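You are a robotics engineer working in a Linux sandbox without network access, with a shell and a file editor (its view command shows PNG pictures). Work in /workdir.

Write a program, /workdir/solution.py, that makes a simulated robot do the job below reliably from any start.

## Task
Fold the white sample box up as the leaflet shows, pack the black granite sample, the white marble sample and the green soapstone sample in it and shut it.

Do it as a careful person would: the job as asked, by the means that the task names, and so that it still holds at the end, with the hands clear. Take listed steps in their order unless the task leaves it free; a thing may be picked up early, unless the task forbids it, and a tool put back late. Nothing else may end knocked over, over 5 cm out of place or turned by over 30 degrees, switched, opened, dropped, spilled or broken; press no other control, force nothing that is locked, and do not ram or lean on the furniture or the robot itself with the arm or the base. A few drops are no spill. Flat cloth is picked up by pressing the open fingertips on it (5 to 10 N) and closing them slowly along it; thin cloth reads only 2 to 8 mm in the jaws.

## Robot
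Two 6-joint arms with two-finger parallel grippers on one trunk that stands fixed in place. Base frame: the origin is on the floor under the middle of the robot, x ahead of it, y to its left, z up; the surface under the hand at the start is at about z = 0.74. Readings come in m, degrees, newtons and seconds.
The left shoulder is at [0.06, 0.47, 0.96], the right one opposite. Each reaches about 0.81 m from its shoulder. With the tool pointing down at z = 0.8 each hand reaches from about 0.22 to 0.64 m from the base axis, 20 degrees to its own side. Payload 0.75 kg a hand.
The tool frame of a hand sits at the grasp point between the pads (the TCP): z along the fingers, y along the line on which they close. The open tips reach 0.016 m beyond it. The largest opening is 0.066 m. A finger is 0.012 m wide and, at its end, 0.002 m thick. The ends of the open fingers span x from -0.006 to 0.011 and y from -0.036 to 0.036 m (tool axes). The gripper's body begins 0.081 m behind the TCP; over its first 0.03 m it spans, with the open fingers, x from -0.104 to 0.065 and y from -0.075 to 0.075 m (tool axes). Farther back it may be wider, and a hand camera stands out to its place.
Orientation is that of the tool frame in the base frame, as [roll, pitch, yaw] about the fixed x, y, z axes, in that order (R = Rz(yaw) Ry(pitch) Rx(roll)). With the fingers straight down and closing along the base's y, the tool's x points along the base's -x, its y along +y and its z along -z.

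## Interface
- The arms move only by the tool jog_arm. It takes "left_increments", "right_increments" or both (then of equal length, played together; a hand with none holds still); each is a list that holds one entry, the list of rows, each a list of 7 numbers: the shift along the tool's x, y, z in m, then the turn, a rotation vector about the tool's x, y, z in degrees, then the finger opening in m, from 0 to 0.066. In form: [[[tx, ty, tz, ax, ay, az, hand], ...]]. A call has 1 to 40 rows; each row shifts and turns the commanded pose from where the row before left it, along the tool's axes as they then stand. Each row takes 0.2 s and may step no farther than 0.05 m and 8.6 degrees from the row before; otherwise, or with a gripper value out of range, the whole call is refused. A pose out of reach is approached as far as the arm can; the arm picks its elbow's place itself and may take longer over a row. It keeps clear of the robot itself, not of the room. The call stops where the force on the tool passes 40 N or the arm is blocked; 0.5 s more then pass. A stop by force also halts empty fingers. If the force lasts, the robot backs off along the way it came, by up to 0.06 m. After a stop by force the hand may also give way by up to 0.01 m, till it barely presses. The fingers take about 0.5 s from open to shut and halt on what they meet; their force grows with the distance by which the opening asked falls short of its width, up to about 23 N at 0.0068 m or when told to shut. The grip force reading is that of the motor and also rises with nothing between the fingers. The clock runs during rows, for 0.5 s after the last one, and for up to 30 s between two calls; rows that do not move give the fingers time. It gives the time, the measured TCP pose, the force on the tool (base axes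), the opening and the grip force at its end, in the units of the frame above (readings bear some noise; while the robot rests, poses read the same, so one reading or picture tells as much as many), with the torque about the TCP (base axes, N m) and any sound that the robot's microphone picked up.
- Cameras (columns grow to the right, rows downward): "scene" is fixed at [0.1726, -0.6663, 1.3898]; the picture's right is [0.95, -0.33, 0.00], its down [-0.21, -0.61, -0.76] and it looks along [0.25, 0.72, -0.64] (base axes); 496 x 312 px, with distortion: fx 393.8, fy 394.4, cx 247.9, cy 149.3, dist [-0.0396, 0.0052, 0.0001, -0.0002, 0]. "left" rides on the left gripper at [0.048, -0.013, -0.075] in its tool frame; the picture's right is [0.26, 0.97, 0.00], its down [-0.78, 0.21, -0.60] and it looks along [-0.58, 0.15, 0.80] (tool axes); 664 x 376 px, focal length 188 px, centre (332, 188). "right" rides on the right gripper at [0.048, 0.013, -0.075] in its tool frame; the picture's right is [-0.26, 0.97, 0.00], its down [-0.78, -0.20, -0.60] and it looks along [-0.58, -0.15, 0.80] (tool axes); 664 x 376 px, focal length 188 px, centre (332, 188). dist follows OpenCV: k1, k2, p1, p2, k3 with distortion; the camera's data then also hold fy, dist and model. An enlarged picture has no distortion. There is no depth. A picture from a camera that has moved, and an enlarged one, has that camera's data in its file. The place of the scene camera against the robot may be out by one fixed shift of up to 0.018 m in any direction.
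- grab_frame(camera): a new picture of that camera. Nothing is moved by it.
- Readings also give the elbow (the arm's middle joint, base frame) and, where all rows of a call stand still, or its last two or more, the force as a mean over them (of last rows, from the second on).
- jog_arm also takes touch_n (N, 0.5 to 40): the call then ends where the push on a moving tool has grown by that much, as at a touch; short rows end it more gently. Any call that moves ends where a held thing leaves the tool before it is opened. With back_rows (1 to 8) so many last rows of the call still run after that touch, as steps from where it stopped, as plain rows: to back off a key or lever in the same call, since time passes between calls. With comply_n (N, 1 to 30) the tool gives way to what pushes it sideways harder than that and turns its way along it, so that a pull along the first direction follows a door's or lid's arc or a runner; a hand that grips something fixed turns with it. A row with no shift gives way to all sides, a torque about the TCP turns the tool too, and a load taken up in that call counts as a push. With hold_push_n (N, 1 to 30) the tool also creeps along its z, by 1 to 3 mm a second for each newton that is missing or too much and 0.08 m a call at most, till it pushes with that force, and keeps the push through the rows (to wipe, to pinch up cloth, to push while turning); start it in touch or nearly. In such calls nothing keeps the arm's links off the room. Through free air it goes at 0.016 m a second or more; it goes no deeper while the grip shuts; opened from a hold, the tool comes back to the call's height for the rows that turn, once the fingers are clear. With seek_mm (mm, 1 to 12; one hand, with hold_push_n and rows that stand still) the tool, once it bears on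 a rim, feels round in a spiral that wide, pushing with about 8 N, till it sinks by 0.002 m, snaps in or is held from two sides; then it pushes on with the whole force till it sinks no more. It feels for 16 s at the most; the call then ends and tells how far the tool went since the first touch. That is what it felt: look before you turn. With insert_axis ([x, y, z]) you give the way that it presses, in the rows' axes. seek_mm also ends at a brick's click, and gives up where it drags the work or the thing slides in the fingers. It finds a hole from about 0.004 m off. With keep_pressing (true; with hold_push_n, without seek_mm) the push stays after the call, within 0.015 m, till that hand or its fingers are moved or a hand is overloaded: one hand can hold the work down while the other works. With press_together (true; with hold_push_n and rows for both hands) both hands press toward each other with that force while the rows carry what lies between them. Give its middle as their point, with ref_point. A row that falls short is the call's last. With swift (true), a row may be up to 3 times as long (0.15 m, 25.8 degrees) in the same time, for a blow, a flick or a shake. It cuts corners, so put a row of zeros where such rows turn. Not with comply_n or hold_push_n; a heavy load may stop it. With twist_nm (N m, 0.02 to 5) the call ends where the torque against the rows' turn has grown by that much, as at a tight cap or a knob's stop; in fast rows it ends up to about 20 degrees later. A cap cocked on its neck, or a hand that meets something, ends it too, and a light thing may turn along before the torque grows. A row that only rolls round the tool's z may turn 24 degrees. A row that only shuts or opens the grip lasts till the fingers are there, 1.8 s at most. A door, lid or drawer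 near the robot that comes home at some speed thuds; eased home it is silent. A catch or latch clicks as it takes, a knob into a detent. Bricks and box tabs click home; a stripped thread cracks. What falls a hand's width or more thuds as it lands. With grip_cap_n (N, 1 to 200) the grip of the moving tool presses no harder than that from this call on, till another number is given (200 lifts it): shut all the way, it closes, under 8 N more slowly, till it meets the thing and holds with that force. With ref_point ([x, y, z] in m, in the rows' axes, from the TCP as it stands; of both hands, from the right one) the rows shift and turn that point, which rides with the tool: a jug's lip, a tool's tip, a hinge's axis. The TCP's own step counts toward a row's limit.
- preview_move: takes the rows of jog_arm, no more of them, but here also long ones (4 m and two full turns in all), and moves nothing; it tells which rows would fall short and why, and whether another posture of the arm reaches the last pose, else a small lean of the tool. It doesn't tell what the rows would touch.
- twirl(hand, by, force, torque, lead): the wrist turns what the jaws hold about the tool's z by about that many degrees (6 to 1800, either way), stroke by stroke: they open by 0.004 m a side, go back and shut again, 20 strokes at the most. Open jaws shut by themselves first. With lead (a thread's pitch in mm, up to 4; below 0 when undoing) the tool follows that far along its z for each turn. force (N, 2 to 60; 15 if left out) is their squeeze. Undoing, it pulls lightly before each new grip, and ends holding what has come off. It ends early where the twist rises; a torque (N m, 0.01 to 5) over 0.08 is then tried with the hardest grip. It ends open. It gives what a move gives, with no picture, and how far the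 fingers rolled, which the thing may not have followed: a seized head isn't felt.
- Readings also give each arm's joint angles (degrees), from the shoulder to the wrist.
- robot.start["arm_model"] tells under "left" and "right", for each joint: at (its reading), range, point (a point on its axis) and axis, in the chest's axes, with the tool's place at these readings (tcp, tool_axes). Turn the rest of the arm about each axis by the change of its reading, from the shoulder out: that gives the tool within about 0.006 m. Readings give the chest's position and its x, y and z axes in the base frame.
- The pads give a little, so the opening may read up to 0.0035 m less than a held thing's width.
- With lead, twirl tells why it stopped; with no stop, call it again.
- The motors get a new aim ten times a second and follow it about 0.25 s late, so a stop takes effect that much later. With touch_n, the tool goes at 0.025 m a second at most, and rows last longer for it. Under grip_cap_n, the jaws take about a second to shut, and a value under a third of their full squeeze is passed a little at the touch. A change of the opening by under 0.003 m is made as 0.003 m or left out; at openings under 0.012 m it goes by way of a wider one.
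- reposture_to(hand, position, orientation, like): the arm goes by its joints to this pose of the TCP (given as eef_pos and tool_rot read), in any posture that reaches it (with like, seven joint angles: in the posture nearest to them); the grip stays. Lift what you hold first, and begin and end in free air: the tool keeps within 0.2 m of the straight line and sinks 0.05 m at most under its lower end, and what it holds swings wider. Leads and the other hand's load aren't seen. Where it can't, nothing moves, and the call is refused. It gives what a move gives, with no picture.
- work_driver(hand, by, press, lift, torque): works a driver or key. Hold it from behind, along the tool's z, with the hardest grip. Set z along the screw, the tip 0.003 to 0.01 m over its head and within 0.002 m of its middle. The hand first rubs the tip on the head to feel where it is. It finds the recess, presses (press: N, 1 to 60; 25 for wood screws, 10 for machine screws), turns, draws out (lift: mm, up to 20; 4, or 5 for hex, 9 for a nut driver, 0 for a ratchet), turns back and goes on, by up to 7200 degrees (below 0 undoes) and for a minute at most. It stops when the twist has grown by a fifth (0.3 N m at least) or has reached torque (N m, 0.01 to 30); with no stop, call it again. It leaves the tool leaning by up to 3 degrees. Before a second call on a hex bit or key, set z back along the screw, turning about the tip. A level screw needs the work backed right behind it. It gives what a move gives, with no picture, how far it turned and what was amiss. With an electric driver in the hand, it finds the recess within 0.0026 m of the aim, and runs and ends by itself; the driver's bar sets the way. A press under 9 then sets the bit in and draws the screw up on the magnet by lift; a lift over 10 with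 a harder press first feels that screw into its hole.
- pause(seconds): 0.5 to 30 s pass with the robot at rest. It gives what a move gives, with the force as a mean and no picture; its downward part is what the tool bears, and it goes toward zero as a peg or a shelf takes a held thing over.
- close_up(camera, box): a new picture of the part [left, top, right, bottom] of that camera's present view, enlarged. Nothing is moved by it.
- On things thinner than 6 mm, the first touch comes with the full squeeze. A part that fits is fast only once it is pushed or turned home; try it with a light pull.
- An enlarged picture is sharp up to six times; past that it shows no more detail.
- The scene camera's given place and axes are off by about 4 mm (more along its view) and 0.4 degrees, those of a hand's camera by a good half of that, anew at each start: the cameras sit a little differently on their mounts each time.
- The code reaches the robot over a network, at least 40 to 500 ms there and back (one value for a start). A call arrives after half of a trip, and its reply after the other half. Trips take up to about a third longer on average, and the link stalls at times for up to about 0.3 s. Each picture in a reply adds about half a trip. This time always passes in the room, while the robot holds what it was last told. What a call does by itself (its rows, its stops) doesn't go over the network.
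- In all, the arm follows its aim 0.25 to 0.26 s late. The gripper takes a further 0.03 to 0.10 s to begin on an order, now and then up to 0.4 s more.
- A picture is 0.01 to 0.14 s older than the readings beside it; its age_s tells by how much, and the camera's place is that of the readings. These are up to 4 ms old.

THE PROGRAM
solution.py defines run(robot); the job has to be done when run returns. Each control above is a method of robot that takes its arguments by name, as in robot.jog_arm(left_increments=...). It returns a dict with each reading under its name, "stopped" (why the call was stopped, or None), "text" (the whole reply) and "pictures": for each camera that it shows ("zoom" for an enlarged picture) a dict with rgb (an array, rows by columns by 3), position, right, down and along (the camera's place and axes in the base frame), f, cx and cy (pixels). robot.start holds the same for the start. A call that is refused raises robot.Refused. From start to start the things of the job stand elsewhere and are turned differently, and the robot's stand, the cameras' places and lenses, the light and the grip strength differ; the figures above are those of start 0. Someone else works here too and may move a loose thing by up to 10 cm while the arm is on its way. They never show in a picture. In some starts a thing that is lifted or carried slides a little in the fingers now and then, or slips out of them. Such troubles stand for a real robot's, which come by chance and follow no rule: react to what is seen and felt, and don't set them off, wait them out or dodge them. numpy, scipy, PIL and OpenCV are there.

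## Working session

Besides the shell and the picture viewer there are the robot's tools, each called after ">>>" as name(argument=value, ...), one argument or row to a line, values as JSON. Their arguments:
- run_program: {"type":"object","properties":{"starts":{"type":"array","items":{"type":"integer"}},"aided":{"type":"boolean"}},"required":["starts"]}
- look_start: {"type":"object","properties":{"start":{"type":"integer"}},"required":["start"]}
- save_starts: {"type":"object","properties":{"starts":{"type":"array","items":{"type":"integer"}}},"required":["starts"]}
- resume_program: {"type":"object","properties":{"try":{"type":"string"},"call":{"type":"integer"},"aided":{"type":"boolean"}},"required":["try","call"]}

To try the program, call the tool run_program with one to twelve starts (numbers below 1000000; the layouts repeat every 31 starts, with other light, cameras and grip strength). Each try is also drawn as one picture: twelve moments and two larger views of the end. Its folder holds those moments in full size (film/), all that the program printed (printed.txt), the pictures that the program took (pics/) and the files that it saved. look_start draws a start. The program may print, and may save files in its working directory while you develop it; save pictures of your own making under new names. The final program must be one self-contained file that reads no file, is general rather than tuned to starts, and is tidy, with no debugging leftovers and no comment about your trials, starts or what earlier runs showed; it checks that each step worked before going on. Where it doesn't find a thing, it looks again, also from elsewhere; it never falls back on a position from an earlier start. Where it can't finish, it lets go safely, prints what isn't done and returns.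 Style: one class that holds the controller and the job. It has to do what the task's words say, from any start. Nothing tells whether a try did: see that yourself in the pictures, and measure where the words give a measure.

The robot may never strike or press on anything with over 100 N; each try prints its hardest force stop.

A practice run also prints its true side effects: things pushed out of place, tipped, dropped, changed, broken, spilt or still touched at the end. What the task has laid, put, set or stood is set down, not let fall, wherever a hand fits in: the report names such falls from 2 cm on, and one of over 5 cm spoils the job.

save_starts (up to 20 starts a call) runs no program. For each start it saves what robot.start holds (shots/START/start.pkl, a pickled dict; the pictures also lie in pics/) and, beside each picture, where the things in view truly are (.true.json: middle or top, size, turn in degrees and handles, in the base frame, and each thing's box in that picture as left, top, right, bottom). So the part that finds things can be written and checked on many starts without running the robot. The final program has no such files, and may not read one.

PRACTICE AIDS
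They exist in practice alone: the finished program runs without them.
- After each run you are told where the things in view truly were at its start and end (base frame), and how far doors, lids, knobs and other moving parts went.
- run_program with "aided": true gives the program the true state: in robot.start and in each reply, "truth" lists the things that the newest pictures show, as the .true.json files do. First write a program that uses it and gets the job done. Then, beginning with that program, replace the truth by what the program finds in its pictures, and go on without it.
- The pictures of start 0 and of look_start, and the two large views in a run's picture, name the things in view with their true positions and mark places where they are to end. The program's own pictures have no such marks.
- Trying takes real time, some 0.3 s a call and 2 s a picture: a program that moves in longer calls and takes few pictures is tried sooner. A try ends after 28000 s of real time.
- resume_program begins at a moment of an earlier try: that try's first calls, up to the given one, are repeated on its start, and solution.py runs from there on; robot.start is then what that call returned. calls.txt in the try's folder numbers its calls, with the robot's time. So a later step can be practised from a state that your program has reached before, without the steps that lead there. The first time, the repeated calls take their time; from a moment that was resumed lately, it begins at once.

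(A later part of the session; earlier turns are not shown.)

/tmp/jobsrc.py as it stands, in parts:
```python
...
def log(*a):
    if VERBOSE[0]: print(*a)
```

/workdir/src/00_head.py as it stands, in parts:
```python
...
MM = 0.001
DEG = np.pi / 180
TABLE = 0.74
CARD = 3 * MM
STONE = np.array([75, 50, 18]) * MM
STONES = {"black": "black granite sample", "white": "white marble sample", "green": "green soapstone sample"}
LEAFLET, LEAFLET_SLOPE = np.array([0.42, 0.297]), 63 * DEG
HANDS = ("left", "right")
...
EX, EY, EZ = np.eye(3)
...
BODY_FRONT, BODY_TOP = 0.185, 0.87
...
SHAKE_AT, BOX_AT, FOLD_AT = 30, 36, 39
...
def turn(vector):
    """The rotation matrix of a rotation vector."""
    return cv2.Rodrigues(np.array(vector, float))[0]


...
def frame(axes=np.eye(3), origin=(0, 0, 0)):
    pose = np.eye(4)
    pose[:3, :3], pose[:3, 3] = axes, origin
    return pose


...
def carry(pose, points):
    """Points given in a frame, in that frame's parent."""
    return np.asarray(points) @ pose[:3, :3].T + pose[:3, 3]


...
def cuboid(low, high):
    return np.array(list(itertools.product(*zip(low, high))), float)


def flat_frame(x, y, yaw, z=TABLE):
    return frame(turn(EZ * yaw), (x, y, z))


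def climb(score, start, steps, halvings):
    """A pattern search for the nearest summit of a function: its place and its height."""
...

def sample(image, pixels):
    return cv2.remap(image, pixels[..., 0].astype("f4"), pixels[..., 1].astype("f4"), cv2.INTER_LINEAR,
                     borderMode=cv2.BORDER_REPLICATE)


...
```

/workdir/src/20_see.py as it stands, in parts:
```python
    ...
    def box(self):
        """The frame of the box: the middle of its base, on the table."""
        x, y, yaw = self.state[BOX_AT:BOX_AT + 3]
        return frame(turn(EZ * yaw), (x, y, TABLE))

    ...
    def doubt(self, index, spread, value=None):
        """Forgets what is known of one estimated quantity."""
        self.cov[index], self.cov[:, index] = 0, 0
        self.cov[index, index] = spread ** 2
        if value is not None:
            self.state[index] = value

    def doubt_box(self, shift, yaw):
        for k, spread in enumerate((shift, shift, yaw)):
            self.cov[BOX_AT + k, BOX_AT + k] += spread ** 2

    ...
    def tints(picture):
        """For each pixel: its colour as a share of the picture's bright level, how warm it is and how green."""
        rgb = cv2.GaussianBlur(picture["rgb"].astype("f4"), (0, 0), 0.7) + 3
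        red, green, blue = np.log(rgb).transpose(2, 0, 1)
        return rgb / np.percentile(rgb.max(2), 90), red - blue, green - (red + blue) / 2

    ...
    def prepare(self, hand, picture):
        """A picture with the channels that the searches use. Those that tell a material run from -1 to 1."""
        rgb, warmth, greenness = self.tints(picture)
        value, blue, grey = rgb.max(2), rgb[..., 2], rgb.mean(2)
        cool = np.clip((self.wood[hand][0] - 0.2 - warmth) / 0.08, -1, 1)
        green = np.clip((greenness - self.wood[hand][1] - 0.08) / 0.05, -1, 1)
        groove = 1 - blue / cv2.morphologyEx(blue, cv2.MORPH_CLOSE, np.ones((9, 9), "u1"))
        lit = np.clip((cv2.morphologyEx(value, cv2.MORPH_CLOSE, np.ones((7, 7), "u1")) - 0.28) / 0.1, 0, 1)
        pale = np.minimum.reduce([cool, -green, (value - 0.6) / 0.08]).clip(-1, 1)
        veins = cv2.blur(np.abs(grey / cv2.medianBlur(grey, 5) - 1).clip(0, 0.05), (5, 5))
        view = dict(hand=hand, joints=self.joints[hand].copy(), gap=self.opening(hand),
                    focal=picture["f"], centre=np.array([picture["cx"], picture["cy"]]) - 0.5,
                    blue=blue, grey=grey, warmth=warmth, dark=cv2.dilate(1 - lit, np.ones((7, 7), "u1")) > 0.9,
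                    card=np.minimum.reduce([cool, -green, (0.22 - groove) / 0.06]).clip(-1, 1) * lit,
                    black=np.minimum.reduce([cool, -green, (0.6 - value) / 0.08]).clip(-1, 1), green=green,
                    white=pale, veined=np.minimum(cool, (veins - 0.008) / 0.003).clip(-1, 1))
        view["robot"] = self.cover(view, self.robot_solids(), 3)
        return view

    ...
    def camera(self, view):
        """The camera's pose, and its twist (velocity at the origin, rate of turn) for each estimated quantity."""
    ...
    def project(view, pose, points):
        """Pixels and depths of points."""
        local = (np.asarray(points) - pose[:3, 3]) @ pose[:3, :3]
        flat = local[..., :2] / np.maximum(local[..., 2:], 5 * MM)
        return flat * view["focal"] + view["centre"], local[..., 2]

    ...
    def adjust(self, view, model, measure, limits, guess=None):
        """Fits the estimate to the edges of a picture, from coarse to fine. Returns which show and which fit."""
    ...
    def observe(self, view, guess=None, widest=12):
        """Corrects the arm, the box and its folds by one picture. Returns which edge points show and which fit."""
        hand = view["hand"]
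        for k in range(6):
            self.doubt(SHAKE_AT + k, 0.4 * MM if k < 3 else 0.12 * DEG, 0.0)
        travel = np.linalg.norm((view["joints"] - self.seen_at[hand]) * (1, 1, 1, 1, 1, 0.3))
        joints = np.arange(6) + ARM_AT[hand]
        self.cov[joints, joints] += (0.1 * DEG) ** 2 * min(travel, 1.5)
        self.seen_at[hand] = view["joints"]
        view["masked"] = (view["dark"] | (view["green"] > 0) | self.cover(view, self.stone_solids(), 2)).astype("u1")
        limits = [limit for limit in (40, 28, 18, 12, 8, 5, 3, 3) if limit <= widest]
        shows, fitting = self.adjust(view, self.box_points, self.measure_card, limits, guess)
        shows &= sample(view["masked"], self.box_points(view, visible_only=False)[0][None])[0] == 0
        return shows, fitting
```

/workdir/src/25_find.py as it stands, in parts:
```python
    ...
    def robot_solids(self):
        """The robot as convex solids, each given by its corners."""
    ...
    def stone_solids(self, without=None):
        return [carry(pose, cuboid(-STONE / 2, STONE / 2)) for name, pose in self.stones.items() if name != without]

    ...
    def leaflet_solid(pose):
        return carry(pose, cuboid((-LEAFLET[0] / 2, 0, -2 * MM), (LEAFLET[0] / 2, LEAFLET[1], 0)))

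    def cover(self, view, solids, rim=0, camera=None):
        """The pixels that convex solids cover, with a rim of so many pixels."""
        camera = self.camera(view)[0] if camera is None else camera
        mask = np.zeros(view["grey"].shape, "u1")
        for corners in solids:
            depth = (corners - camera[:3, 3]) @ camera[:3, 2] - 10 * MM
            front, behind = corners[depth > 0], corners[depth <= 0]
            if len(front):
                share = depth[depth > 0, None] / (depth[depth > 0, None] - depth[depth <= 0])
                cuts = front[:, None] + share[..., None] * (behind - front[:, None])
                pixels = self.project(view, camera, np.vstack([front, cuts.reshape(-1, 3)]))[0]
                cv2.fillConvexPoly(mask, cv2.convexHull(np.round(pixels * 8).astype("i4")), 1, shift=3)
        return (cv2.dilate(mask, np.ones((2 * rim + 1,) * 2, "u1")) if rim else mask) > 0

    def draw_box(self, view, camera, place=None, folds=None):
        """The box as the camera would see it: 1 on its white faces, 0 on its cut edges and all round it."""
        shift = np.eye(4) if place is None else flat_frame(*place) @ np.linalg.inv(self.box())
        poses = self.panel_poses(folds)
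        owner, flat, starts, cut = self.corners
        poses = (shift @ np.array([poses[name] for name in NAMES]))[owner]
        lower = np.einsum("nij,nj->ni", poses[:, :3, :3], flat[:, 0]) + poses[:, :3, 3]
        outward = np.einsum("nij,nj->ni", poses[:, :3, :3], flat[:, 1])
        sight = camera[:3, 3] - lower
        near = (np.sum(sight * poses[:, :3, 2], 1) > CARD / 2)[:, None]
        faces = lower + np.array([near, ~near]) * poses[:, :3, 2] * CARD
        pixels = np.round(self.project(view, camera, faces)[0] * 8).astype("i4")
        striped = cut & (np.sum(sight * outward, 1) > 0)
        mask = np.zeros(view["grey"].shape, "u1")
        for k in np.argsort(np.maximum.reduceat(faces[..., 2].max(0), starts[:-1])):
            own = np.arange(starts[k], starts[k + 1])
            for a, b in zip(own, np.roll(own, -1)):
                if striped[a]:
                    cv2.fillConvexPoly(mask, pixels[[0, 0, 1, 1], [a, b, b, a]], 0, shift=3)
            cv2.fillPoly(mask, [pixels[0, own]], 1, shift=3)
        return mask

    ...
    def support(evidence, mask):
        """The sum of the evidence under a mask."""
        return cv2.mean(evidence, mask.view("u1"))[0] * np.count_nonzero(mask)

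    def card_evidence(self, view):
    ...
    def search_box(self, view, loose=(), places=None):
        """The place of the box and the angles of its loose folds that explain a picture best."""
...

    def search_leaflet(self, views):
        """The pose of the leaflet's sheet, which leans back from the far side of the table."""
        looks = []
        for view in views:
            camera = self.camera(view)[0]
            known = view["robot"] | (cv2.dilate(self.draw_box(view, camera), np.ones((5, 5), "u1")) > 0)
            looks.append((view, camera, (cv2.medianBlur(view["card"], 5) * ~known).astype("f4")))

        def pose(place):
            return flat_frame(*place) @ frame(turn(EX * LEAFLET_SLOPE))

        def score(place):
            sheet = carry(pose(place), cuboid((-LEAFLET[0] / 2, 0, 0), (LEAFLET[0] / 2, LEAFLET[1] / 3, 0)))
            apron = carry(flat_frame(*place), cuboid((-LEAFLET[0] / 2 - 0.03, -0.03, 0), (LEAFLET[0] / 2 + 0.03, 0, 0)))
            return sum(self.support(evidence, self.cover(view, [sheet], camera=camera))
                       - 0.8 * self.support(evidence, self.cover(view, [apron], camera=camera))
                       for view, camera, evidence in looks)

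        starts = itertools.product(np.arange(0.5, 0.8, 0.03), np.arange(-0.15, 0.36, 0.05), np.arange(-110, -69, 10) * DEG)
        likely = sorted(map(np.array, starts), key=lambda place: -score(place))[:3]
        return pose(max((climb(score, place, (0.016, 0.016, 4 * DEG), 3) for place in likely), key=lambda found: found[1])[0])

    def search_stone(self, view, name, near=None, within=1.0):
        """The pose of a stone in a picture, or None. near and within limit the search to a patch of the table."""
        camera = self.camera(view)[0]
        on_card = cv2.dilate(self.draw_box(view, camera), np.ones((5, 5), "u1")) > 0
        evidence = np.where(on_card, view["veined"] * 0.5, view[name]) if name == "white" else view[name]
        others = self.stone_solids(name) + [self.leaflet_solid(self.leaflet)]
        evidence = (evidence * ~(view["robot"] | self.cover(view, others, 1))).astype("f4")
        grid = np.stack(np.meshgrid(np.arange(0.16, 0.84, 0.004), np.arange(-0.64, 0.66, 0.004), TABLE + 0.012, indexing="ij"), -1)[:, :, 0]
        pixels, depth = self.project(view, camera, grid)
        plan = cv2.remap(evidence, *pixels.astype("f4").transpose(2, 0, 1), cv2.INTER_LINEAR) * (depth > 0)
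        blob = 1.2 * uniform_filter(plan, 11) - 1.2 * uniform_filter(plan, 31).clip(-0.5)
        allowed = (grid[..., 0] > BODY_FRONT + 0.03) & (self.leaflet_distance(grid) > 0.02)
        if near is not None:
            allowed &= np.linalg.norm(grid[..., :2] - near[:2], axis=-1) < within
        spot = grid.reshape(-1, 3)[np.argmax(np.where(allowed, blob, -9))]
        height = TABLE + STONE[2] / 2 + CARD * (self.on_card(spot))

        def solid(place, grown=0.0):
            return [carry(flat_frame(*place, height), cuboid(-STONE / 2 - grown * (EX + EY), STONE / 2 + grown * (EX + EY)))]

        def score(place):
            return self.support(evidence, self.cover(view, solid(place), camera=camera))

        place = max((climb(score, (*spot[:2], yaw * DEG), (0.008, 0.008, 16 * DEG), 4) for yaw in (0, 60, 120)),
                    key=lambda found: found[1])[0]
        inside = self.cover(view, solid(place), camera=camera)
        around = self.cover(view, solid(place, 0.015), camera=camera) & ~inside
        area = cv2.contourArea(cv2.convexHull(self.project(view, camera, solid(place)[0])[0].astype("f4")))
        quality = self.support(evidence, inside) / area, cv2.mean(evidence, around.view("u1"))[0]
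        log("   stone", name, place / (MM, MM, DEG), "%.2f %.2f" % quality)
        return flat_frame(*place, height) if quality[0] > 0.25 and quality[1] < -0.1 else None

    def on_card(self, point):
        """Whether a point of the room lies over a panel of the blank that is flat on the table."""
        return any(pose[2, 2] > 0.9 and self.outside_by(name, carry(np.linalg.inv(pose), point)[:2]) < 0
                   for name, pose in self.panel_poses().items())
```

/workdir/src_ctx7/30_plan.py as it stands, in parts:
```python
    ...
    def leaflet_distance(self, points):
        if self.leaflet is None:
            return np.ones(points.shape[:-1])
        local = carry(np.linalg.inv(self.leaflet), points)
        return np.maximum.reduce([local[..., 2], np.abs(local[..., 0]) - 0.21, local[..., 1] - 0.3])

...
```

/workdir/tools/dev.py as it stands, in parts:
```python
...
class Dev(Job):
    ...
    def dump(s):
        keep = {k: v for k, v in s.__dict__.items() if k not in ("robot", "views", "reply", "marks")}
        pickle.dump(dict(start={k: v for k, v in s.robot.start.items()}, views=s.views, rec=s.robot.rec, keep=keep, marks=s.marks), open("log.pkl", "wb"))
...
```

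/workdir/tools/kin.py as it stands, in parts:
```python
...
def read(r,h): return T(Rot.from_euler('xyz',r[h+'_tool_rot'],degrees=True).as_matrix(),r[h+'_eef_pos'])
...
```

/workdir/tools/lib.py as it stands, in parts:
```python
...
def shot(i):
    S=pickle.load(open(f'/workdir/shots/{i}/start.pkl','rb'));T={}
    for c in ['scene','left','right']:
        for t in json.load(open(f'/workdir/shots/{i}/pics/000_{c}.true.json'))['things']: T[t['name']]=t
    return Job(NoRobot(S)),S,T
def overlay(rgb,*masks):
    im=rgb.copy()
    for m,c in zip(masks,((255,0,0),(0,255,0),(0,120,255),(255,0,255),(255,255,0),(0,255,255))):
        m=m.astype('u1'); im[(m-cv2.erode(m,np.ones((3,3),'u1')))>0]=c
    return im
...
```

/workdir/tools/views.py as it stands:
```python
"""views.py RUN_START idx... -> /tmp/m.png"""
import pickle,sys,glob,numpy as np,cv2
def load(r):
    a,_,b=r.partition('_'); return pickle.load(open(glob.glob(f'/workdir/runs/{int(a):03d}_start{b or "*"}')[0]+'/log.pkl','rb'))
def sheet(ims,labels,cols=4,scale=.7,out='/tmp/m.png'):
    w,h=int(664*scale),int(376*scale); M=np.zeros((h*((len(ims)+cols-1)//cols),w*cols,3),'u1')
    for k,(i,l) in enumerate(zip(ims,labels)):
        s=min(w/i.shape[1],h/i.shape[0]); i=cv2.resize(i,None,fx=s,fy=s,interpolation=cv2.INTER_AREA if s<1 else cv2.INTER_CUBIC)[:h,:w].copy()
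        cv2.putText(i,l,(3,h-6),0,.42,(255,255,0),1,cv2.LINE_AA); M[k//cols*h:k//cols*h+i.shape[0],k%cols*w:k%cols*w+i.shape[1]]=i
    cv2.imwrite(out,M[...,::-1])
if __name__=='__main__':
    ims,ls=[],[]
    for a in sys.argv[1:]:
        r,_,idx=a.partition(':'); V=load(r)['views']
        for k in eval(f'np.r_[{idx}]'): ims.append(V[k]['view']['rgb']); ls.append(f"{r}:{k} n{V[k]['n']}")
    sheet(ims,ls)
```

View /tmp/m.png

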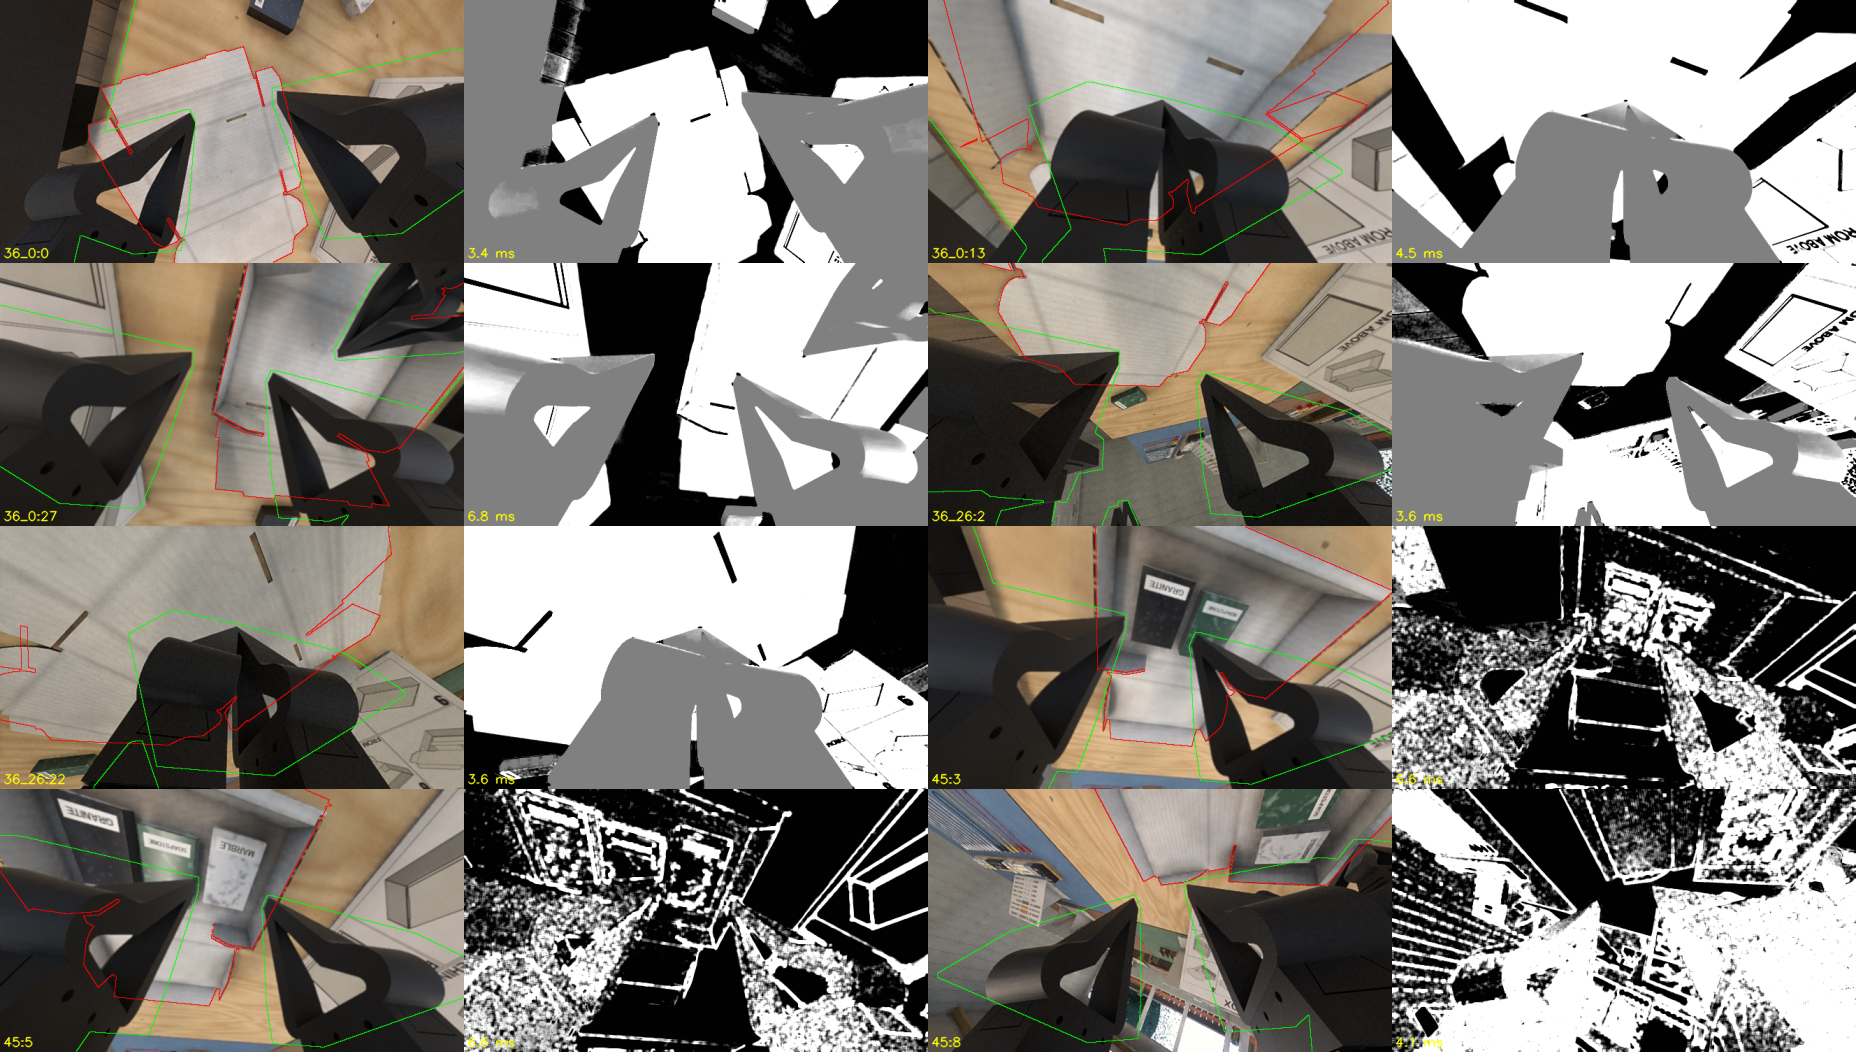

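```bash
cd /workdir && python3 - <<'E'
p='src/20_see.py'; s=open(p).read()
s=s.replace('''                    white=pale, veined=np.minimum(cool, (veins - 0.008) / 0.003).clip(-1, 1))
        view["robot"] = self.cover(view, self.robot_solids(), 3)
''','''                    white=pale, veined=np.minimum(cool, 2 * veins / np.median(veins[value > 0.6]) - 4.5).clip(-0.5, 1))
        robot = self.cover(view, self.robot_solids(), 6) & (value < 0.62) & (cool > -1)
        view["robot"] = cv2.dilate(robot.view("u1"), np.ones((5, 5), "u1")) > 0
''')
s=s.replace('''        view["masked"] = (view["dark"] | (view["green"] > 0) | self.cover(view, self.stone_solids(), 2)).astype("u1")
''','''        others = self.cover(view, self.stone_solids(), 2)
        view["masked"] = (view["dark"] | view["robot"] | (view["green"] > 0) | others).astype("u1")
''')
open(p,'w').write(s)
p='src/25_find.py'; s=open(p).read()
s=s.replace('view["veined"] * 0.5','view["veined"]')
s=s.replace('''            for a, b in zip(own, np.roll(own, -1)):
                if striped[a]:
                    cv2.fillConvexPoly(mask, pixels[[0, 0, 1, 1], [a, b, b, a]], 0, shift=3)
            cv2.fillPoly(mask, [pixels[0, own]], 1, shift=3)
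''','''            for stripe in stripes[own][striped[own]]:
                cv2.fillConvexPoly(mask, stripe, 0, shift=3)
            cv2.fillPoly(mask, [pixels[0, own]], 1, shift=3)
''').replace("own = np.arange(starts[k], starts[k + 1])","own = slice(starts[k], starts[k + 1])")
s=s.replace('''        mask = np.zeros(view["grey"].shape, "u1")
        for k in np.argsort(np.maximum''','''        following = np.arange(1, len(owner) + 1)
        following[starts[1:] - 1] = starts[:-1]
        stripes = np.stack([pixels[0], pixels[0, following], pixels[1, following], pixels[1]], 1)
        mask = np.zeros(view["grey"].shape, "u1")
        for k in np.argsort(np.maximum''')
s=s.replace('''        return cv2.mean(evidence, mask.view("u1"))[0] * np.count_nonzero(mask)
''','''        x, y, width, height = cv2.boundingRect(mask.view("u1"))
        part = np.s_[y:y + height, x:x + width]
        return float(np.einsum("ij,ij->", evidence[part], mask[part].astype("f4")))
''')
open(p,'w').write(s)
E
cat > /tmp/t2.py <<'E'
import sys; sys.path.insert(0,'/workdir/tools')
from lib import *
ims=[];ls=[]
res={}
for i in map(int,sys.argv[1:]):
    j,S,T=shot(i); t0=time.time(); b=T['white sample box']; V={}
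    for h in HANDS:
        V[h]=j.prepare(h,S['pictures'][h]); j.adjust(V[h],j.finger_points,j.measure_fingers,(14,8,4,3)); V[h]=j.prepare(h,S['pictures'][h])
    j.state[BOX_AT:BOX_AT+3]=.39,.07,np.pi; j.doubt_box(.3,5)
    places=np.array(list(itertools.product(np.arange(.3,.5,.06),np.arange(-.08,.25,.06),np.arange(0,360,20)*DEG)))
    o=f'{i}'
    for h in ('right','left'):
        place,_=j.search_box(V[h],(),places if h=='right' else [j.state[BOX_AT:BOX_AT+3]])
        g=j.state.copy(); g[BOX_AT:BOX_AT+3]=place
        if h=='right':
            for k,sp in enumerate((.05,.05,.2)): j.doubt(BOX_AT+k,sp,place[k])
        a,f=j.observe(V[h],g,40)
        o+=f' {h[0]} {f.sum()}/{a.sum()} err {(j.state[BOX_AT:BOX_AT+2]-b["centre"][:2])/MM} {(j.state[BOX_AT+2]/DEG-b["yaw"]+180)%360-180:.1f}'
    t1=time.time(); j.leaflet=j.search_leaflet(list(V.values())); t2=time.time()
    o+=f' leaf {j.leaflet[:2,3]/MM} {np.arctan2(j.leaflet[1,0],j.leaflet[0,0])/DEG:.0f}'
    tb=flat_frame(*b['centre'][:2],b['yaw']*DEG); res[i]=tb@np.linalg.inv(j.box())@j.leaflet
    for n,full in STONES.items():
        for h in (HANDS if n!='green' else HANDS[::-1]):
            p=j.search_stone(V[h],n)
            if p is not None: j.stones[n]=p; break
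        if p is None: o+=f' {n} -'
        elif full in T:
            p=tb@np.linalg.inv(j.box())@p
            o+=f' {n} {np.linalg.norm(p[:2,3]-T[full]["centre"][:2])/MM:.0f},{(np.arctan2(p[1,0],p[0,0])/DEG-T[full]["yaw"])%180-90:.0f}'
    print(o,'t %.0f %.0f %.0f'%(t1-t0,t2-t1,time.time()-t2),flush=True)
    for h in HANDS:
        v=V[h]; ims.append(overlay(S['pictures'][h]['rgb'],j.draw_box(v,j.camera(v)[0]),j.cover(v,[j.leaflet_solid(j.leaflet)]),j.cover(v,j.stone_solids()))); ls.append(f'{i}')
sheet(ims[:24],ls,4,.7); pickle.dump(res,open('/tmp/leaf%s.pkl'%sys.argv[1],'wb'))
E
python3 /tmp/t2.py 0 2 3 4 15 21 26 28 30 7
```

```text
0 r 298/299 err [ 0.9 -4. ] -1.9 l 139/140 err [-6.2 -0.5] -0.2 leaf [642. 108.] -83 black 2,1 white 1,0 green - t 5 1 0
2 r 292/294 err [ 3.4 -2. ] -3.3 l 243/243 err [-6. -0.] -1.8 leaf [616. 134.] -94 black 5,2 white 4,1 green 2,-2 t 3 2 0
3 r 389/406 err [10.2 -5.1] -1.8 l 174/177 err [-1.1  4.9] -0.0 leaf [654. 130.] -78 black 3,-3 white 1,1 green - t 4 1 1
4 r 198/199 err [ 8.2 -5.4] -0.7 l 202/204 err [ 1.5 -3.2] 0.7 leaf [544. 208.] -82 black 2,-3 white 1,0 green 3,0 t 3 1 0
15 r 372/372 err [-0.3  0. ] 2.4 l 373/377 err [ 4.1 -2.1] 1.6 leaf [710. 134.] -86 black 6,-2 white 0,1 green - t 5 2 1
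21 r 300/300 err [3.3 1.4] 0.2 l 235/235 err [3.1 0.7] 1.1 leaf [614. 110.] -100 black 6,-6 white 2,-0 green - t 4 1 1
26 r 343/344 err [ 16.4 -13.6] -3.2 l 189/189 err [ 3.9 -1.7] -1.2 leaf [718. -38.] -95 black 12,-1 white 3,2 green 4,3 t 4 1 0
28 r 361/364 err [-4.5  1.2] -0.4 l 121/122 err [-6.1  2.3] 0.5 leaf [634. 138.] -72 black 1,-2 white 3,2 green - t 4 1 0
30 r 333/336 err [ 5.9 -2.9] 0.1 l 145/149 err [ 1.6 -0.5] 1.8 leaf [618. 102.] -86 black 1,2 white 2,0 green - t 3 1 1
7 r 239/239 err [3.7 0.1] -4.5 l 197/197 err [-7.3  4.4] -2.2 leaf [608. -68.] -93 black 2,-6 white 2,1 green 4,-3 t 4 1 1
```

View /tmp/m.png

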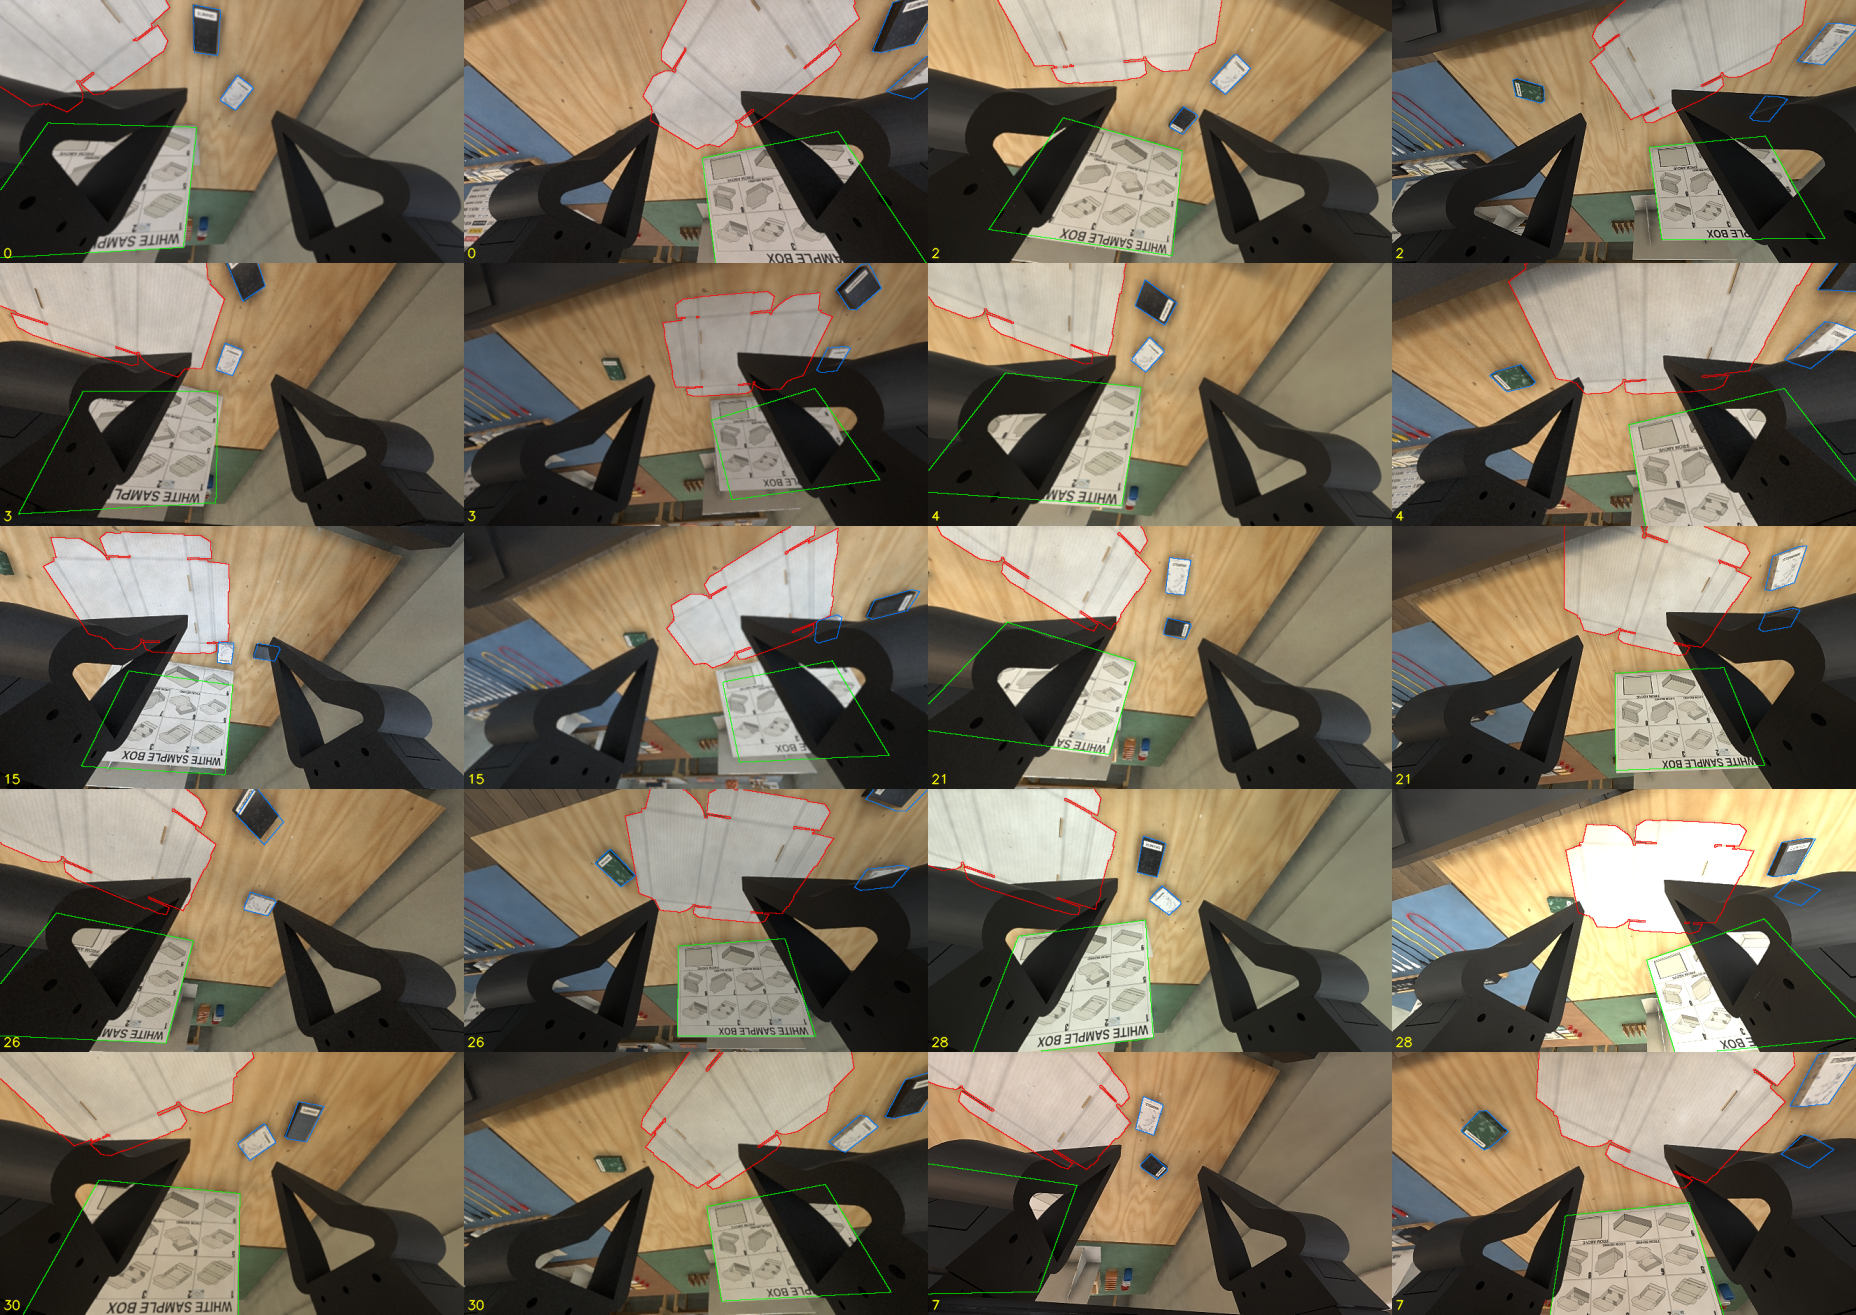

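```bash
cd /workdir && python3 - <<'E'
p='src/25_find.py'; s=open(p).read()
a=s.index('    def search_leaflet'); b=s.index('    def search_stone')
s=s[:a]+'''    def search_leaflet(self, views):
        """The pose of the leaflet, a sheet that leans back from its foot: paper inside its lower edges, wood outside."""
        slope, half = frame(turn(EX * LEAFLET_SLOPE)), LEAFLET[0] / 2
        probes = []
        for inset, sign in itertools.product((0.005, 0.015, 0.03), (1, -1)):
            foot = np.linspace((-half, sign * inset, 0), (half, sign * inset, 0), 20)
            flank = np.linspace((half - sign * inset, 0.01, 0), (half - sign * inset, 0.12, 0), 6)
            points = np.vstack([carry(slope, foot) if sign > 0 else foot, carry(slope, np.r_[flank, flank * (-1, 1, 1)])])
            probes += [(*point, sign) for point in points]
        probes, looks = np.array(probes), []
        for view in views:
            camera = self.camera(view)[0]
            known = view["robot"] | (cv2.dilate(self.draw_box(view, camera), np.ones((5, 5), "u1")) > 0)
            looks.append((view, camera, (cv2.medianBlur(view["card"], 5) * ~known).astype("f4")))

        def score(spots, yaw):
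            points = carry(flat_frame(0, 0, yaw), probes[:, :3]) + np.c_[spots, np.zeros(len(spots))][:, None]
            return sum(sample(evidence, self.project(view, camera, points)[0], cv2.BORDER_CONSTANT) @ probes[:, 3]
                       for view, camera, evidence in looks)

        spots, yaws = np.mgrid[0.48:0.85:0.01, -0.25:0.45:0.01].reshape(2, -1).T, np.arange(-120, -59, 3) * DEG
        k, j = np.unravel_index(np.argmax([score(spots, yaw) for yaw in yaws]), (len(yaws), len(spots)))
        place = climb(lambda p: score(p[None, :2], p[2])[0], np.r_[spots[j], yaws[k]], (0.004, 0.004, DEG), 1)[0]
        return flat_frame(*place) @ slope

'''+s[b:]
s=s.replace('cv2.remap(evidence, *pixels.astype("f4").transpose(2, 0, 1), cv2.INTER_LINEAR) * (depth > 0)','sample(evidence, pixels, cv2.BORDER_CONSTANT) * (depth > 0)')
open(p,'w').write(s)
p='src/00_head.py'; s=open(p).read()
s=s.replace('def sample(image, pixels):','def sample(image, pixels, border=cv2.BORDER_REPLICATE):').replace('borderMode=cv2.BORDER_REPLICATE','borderMode=border')
open(p,'w').write(s)
E
sed -i 's/^res={}/res={}; VERBOSE[0]=1/' /tmp/t2.py; python3 /tmp/t2.py 3 15 30 28 | cut -c1-170; python3 - <<'E'
import sys; sys.path.insert(0,'/workdir/tools')
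from lib import *
for i,(u,v) in ((3,(214,152)),(30,(312,158)),(26,(216,113)),(7,(130,112))):
    j,S,T=shot(i); rgb,w,g=j.tints(S['pictures']['right']); print(i,np.round(j.wood['right'],3)*100,S['pictures']['right']['rgb'][v-3:v+4,u-3:u+4].mean((0,1)),np.percentile(g[v-6:v+7,u-6:u+7],(10,50,90))*100,'card',np.median(g[(rgb.max(2)>.8)&(w<j.wood['right'][0]-.3)])*100)
E
```

```text
   stone black [308.  333.5  44. ] 0.53 -0.97
   stone white [492.  344.5  -7. ] 1.04 -0.94
   stone green [ 370. -347.  -10.] 0.09 -0.98
   stone green [492. 344.  -8.] 0.00 -0.86
3 r 389/406 err [10.2 -5.1] -1.8 l 174/177 err [-1.1  4.9] -0.0 leaf [604. 146.] -96 black 3,-3 white 1,1 green - t 4 3 0
   stone black [498.  411.5  95. ] 0.26 -0.49
   stone white [538. 274.   9.] 1.07 -0.38
   stone green [ 436. -313.   60.] 0.04 -0.44
   stone green [ 421. -331.   77.] 0.10 -0.95
15 r 372/372 err [-0.3  0. ] 2.4 l 373/377 err [ 4.1 -2.1] 1.6 leaf [630. 118.] -87 black 6,-2 white 0,1 green - t 5 3 1
   stone black [364. 398.   4.] 0.41 -0.99
   stone white [430.  308.5 -40. ] 1.01 -0.94
   stone green [ 374.5 -358.5   78. ] 0.24 -0.95
   stone green [364. 398.   4.] 0.00 -0.89
30 r 333/336 err [ 5.9 -2.9] 0.1 l 145/149 err [ 1.6 -0.5] 1.8 leaf [618. 102.] -87 black 1,2 white 2,0 green - t 4 3 1
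   stone black [381.5 324.   -4. ] 0.43 -1.00
   stone white [486. 384.  60.] 0.96 -0.96
   stone green [422.  68.  32.] 0.00 -0.29
   stone green [382. 324.  -4.] 0.00 -0.90
28 r 361/364 err [-4.5  1.2] -0.4 l 121/122 err [-6.1  2.3] 0.5 leaf [636. 136.] -72 black 1,-2 white 3,2 green - t 4 3 0
3 [60.6  7. ] [53.2 71.5 57.3] [13.6 24.6 27. ] card 0.29072762
30 [65.3 10.8] [177.1 171.2 152.9] [3.5 3.9 4.3] card 4.2231083
26 [52.   8.3] [55.6 78.1 63.1] [22.7 27.2 29. ] card 2.187395
7 [65.1  7.8] [ 86.5 104.9  84.3] [18.1 23.5 25. ] card 1.0846138
```

```bash
cd /workdir && python3 - <<'E'
p='src/20_see.py'; s=open(p).read()
s=s.replace("green = np.clip((greenness - self.wood[hand][1] - 0.08) / 0.05, -1, 1)","green = np.minimum(cool, (greenness - self.wood[hand][1] - 0.03) / 0.03).clip(-1, 1)")
s=s.replace("blue=blue, grey=grey, warmth=warmth, dark","blue=blue, grey=grey, warmth=warmth, cool=cool, dark")
s=s.replace("np.minimum.reduce([cool, -green, (0.22 - groove)","np.minimum.reduce([cool, np.where(value < 0.7, -green, 1), (0.22 - groove)")
s=s.replace('''(view["dark"] | view["robot"] | (view["green"] > 0) | others)''','''(view["dark"] | view["robot"] | others)''')
open(p,'w').write(s)
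p='src/25_find.py'; s=open(p).read()
a=s.index('    def search_stone'); b=s.index('    def on_card')
s=s[:a]+'''    def search_stone(self, view, name, near=None, within=1.0):
        """The pose of a stone in a picture, or None. near and within limit the search to a patch of the table."""
        camera = self.camera(view)[0]
        over_card = cv2.dilate(self.draw_box(view, camera), np.ones((7, 7), "u1")) > 0
        free = ~(view["robot"] | self.cover(view, self.stone_solids(name) + [self.leaflet_solid(self.leaflet)], 1))
        colour = (np.where(over_card, view["veined" if name == "white" else name], view[name]) * free).astype("f4")
        shape = np.where(over_card, colour, view["cool"] * free).astype("f4")
        grid = np.mgrid[0.16:0.84:0.004, -0.64:0.66:0.004].transpose(1, 2, 0)
        grid = np.dstack([grid, np.full(grid.shape[:2], TABLE + 0.012)])
        pixels, depth = self.project(view, camera, grid)
        plan = sample(colour, pixels, cv2.BORDER_CONSTANT) * (depth > 0)
        blob = uniform_filter(plan, 11) - uniform_filter(plan, 31).clip(-0.3)
        allowed = (grid[..., 0] > BODY_FRONT + 0.03) & (self.leaflet_distance(grid) > 0.02)
        if near is not None:
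            allowed &= np.linalg.norm(grid[..., :2] - near[:2], axis=-1) < within
        spot = grid.reshape(-1, 3)[np.argmax(np.where(allowed, blob, -9))]
        height = TABLE + STONE[2] / 2 + CARD * self.on_card(spot)

        def solid(place, grown=0.0):
            return carry(flat_frame(*place, height), cuboid(-STONE / 2 - grown * (EX + EY), STONE / 2 + grown * (EX + EY)))

        def score(place):
            return self.support(shape, self.cover(view, [solid(place)], camera=camera))

        fits = [climb(score, (*spot[:2], yaw * DEG), (0.008, 0.008, 16 * DEG), 4) for yaw in (0, 60, 120)]
        place = max(fits, key=lambda fit: fit[1])[0]
        inside = self.cover(view, [solid(place)], camera=camera)
        around = self.cover(view, [solid(place, 0.015)], camera=camera) & ~inside
        area = cv2.contourArea(cv2.convexHull(self.project(view, camera, solid(place))[0].astype("f4"))) + 1
        filled, shown = self.support(colour, inside) / area, np.count_nonzero(inside & free) / area
        ringed = self.support(colour, around) / (np.count_nonzero(around) + 1)
        log("   stone", name, place / (MM, MM, DEG), "filled %.2f shown %.2f ring %.2f" % (filled, shown, ringed))
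        return flat_frame(*place, height) if filled > 0.15 and shown > 0.6 and ringed < -0.1 else None

'''+s[b:]
open(p,'w').write(s)
E
sed -i 's/VERBOSE\[0\]=1/VERBOSE[0]=0/' /tmp/t2.py; python3 /tmp/t2.py $(seq 0 15) > /tmp/o1 & python3 /tmp/t2.py $(seq 16 30) > /tmp/o2; wait; cat /tmp/o1 /tmp/o2 | sed 's/ \+/ /g' | cut -c1-150
```

```text
0 r 298/299 err [ 0.9 -4. ] -1.9 l 139/140 err [-6.2 -0.5] -0.2 leaf [640. 110.] -85 black 2,1 white 1,0 green - t 5 5 0
1 r 364/366 err [-9.1 8.6] 2.9 l 222/222 err [ 6.4 -1.1] 1.0 leaf [648. -4.] -103 black 4,1 white 2,-1 green 5,-1 t 5 5 0
2 r 292/294 err [ 3.4 -2. ] -3.3 l 243/243 err [-6. -0.] -1.8 leaf [616. 136.] -94 black 5,2 white 4,1 green 4,8 t 4 6 1
3 r 389/406 err [10.2 -5.1] -1.8 l 174/177 err [-1.1 4.9] -0.0 leaf [604. 146.] -96 black 2,-3 white 1,1 green 5,4 t 3 5 0
4 r 198/199 err [ 8.2 -5.4] -0.7 l 202/204 err [ 1.5 -3.2] 0.7 leaf [542. 210.] -82 black 3,3 white 1,0 green 5,3 t 4 6 0
5 r 285/286 err [ 7.7 -9.5] -1.5 l 235/235 err [ 0. -5.9] -0.4 leaf [654. 104.] -96 black 2,5 white 2,0 green - t 4 5 1
6 r 295/295 err [ 4.1 -4.5] -2.7 l 120/122 err [-4.3 -0.4] -1.5 leaf [666. 26.] -107 black 6,1 white 2,-2 green 3,1 t 5 5 0
7 r 239/239 err [3.7 0.1] -4.5 l 197/197 err [-7.3 4.4] -2.2 leaf [608. -20.] -93 black 2,-6 white 2,1 green 5,1 t 4 5 0
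8 r 299/299 err [0.9 1.3] -2.3 l 230/233 err [-4. 1.7] -1.2 leaf [608. -12.] -92 black 4,0 white 1,2 green 3,0 t 5 5 0
9 r 301/303 err [-4.3 0.4] 3.7 l 250/254 err [ 4.7 -4.5] 1.8 leaf [718. 120.] -81 black 4,1 white 2,-2 green - t 3 5 1
10 r 235/236 err [-15. -2.4] 2.4 l 156/157 err [-1.8 -7. ] 1.5 leaf [618. 214.] -104 black 1,-2 white 4,-0 green - t 4 6 1
11 r 323/324 err [-1.2 -0.9] 1.2 l 169/173 err [ 0.6 -0.4] 0.9 leaf [656. 12.] -94 black 4,-1 white 3,-1 green - t 5 5 0
12 r 240/240 err [12.1 -6.2] -3.1 l 186/187 err [ 0.1 -1.7] -0.3 leaf [620. 30.] -86 black 5,-2 white 2,0 green 4,2 t 4 5 0
13 r 368/370 err [-9.3 10.2] 3.4 l 138/139 err [-1. 4.8] 1.3 leaf [652. -18.] -96 black 3,-1 white 2,-0 green - t 4 6 1
14 r 353/358 err [ 8.2 -0.3] -2.2 l 206/207 err [-2. 3.4] -0.4 leaf [686. 32.] -91 black 1,0 white 1,-1 green - t 4 4 1
15 r 372/372 err [-0.3 0. ] 2.4 l 373/377 err [ 4.1 -2.1] 1.6 leaf [630. 118.] -87 black - white 0,1 green - t 5 3 1
16 r 316/316 err [-10. 3.8] -0.1 l 159/161 err [-4.4 -0.3] -0.6 leaf [656. 60.] -90 black 1,-1 white 1,1 green - t 6 5 1
17 r 360/366 err [-9.6 6.4] 0.7 l 168/170 err [ 2.8 -2.5] -0.9 leaf [670. 74.] -96 black 6,2 white - green - t 4 5 1
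18 r 364/371 err [1.3 0.3] -2.2 l 137/139 err [-2.9 0.4] -0.8 leaf [618. 42.] -92 black 2,2 white 1,-0 green 1,-3 t 5 5 0
19 r 251/251 err [ 0.4 -2.7] 2.6 l 188/189 err [ 4.8 -1.1] 1.5 leaf [660. 10.] -108 black 2,-3 white 1,-0 green 2,-5 t 4 5 0
20 r 205/205 err [-6.1 -0.9] 2.7 l 192/193 err [ 0.8 -2.6] 1.4 leaf [582. -46.] -93 black - white - green 3,-6 t 4 5 1
21 r 300/300 err [3.3 1.4] 0.2 l 235/235 err [3.1 0.7] 1.1 leaf [614. 110.] -100 black 7,-2 white 2,-0 green - t 4 5 1
22 r 366/378 err [-1.8 -0.8] 0.2 l 223/223 err [ 0.5 -3.1] -0.3 leaf [658. -52.] -86 black 2,0 white 2,-1 green - t 4 5 1
23 r 370/371 err [ 0.5 -3.1] 1.4 l 235/238 err [ 3.5 -4.7] 0.2 leaf [604. -86.] -100 black 1,-0 white 2,-0 green - t 4 5 1
24 r 380/382 err [ 4.1 -1. ] -1.0 l 157/160 err [1. 0.9] 0.8 leaf [684. 112.] -105 black 339,-18 white 2,-1 green 4,0 t 4 5 1
25 r 364/365 err [ 1.6 -2. ] -1.4 l 155/157 err [-0. -0.8] -1.0 leaf [640. 6.] -93 black 2,2 white 2,0 green 5,3 t 4 5 0
26 r 343/344 err [ 16.4 -13.7] -3.2 l 189/189 err [ 4. -1.8] -1.2 leaf [716. -38.] -94 black 3,-2 white 4,0 green 2,-1 t 5 5 0
27 r 376/378 err [-1.9 3.8] 2.6 l 155/158 err [ 6.5 -1.5] 0.9 leaf [664. 12.] -76 black 6,1 white 2,4 green 2,4 t 4 5 1
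28 r 361/364 err [-4.5 1.2] -0.4 l 121/122 err [-6.1 2.3] 0.5 leaf [636. 136.] -72 black 2,-2 white 3,2 green - t 4 5 1
29 r 361/363 err [-12.8 13.1] 2.6 l 200/200 err [5.7 0.1] 0.0 leaf [712. 50.] -91 black 5,-2 white 1,1 green - t 5 5 1
30 r 333/336 err [ 5.9 -2.9] 0.1 l 145/149 err [ 1.6 -0.5] 1.8 leaf [618. 102.] -87 black 1,2 white 2,0 green 2,2 t 4 5 0
```

```bash
cd /workdir && python3 - <<'E'
import pickle
d={**pickle.load(open('/tmp/leaf0.pkl','rb')),**pickle.load(open('/tmp/leaf16.pkl','rb'))}; pickle.dump(d,open('/workdir/tools/leaflets.pkl','wb'))
E
sed -i 's/VERBOSE\[0\]=0/VERBOSE[0]=1/' /tmp/t2.py; python3 /tmp/t2.py 24 20 | cut -c1-120; python3 -c "
import cv2;i=cv2.imread('/tmp/m.png');cv2.imwrite('/tmp/m.png',i[:263])"
```

```text
   stone black [252.5 660.5   1. ] filled 0.59 shown 1.04 ring -0.12
   stone white [305. 362.  58.] filled 0.95 shown 0.99 ring -0.98
   stone green [ 322. -340.   32.] filled 0.49 shown 1.05 ring -0.99
24 r 380/382 err [ 4.1 -1. ] -1.0 l 157/160 err [1.  0.9] 0.8 leaf [684. 112.] -105 black 339,-18 white 2,-1 green 4,0 t
   stone black [328.5 364.  123. ] filled 0.18 shown 0.20 ring -0.94
   stone black [ 276.  -609.5  138. ] filled 0.13 shown 1.04 ring -0.05
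   stone white [608.5 277.   38. ] filled 0.29 shown 0.34 ring -0.37
   stone white [491.   58.5 136. ] filled 0.06 shown 0.11 ring -0.18
   stone green [ 352.  -408.5  124. ] filled 0.36 shown 1.04 ring -1.00
20 r 205/205 err [-6.1 -0.9] 2.7 l 192/193 err [ 0.8 -2.6] 1.4 leaf [582. -46.] -93 black - white - green 3,-6 t 4 3 1
```

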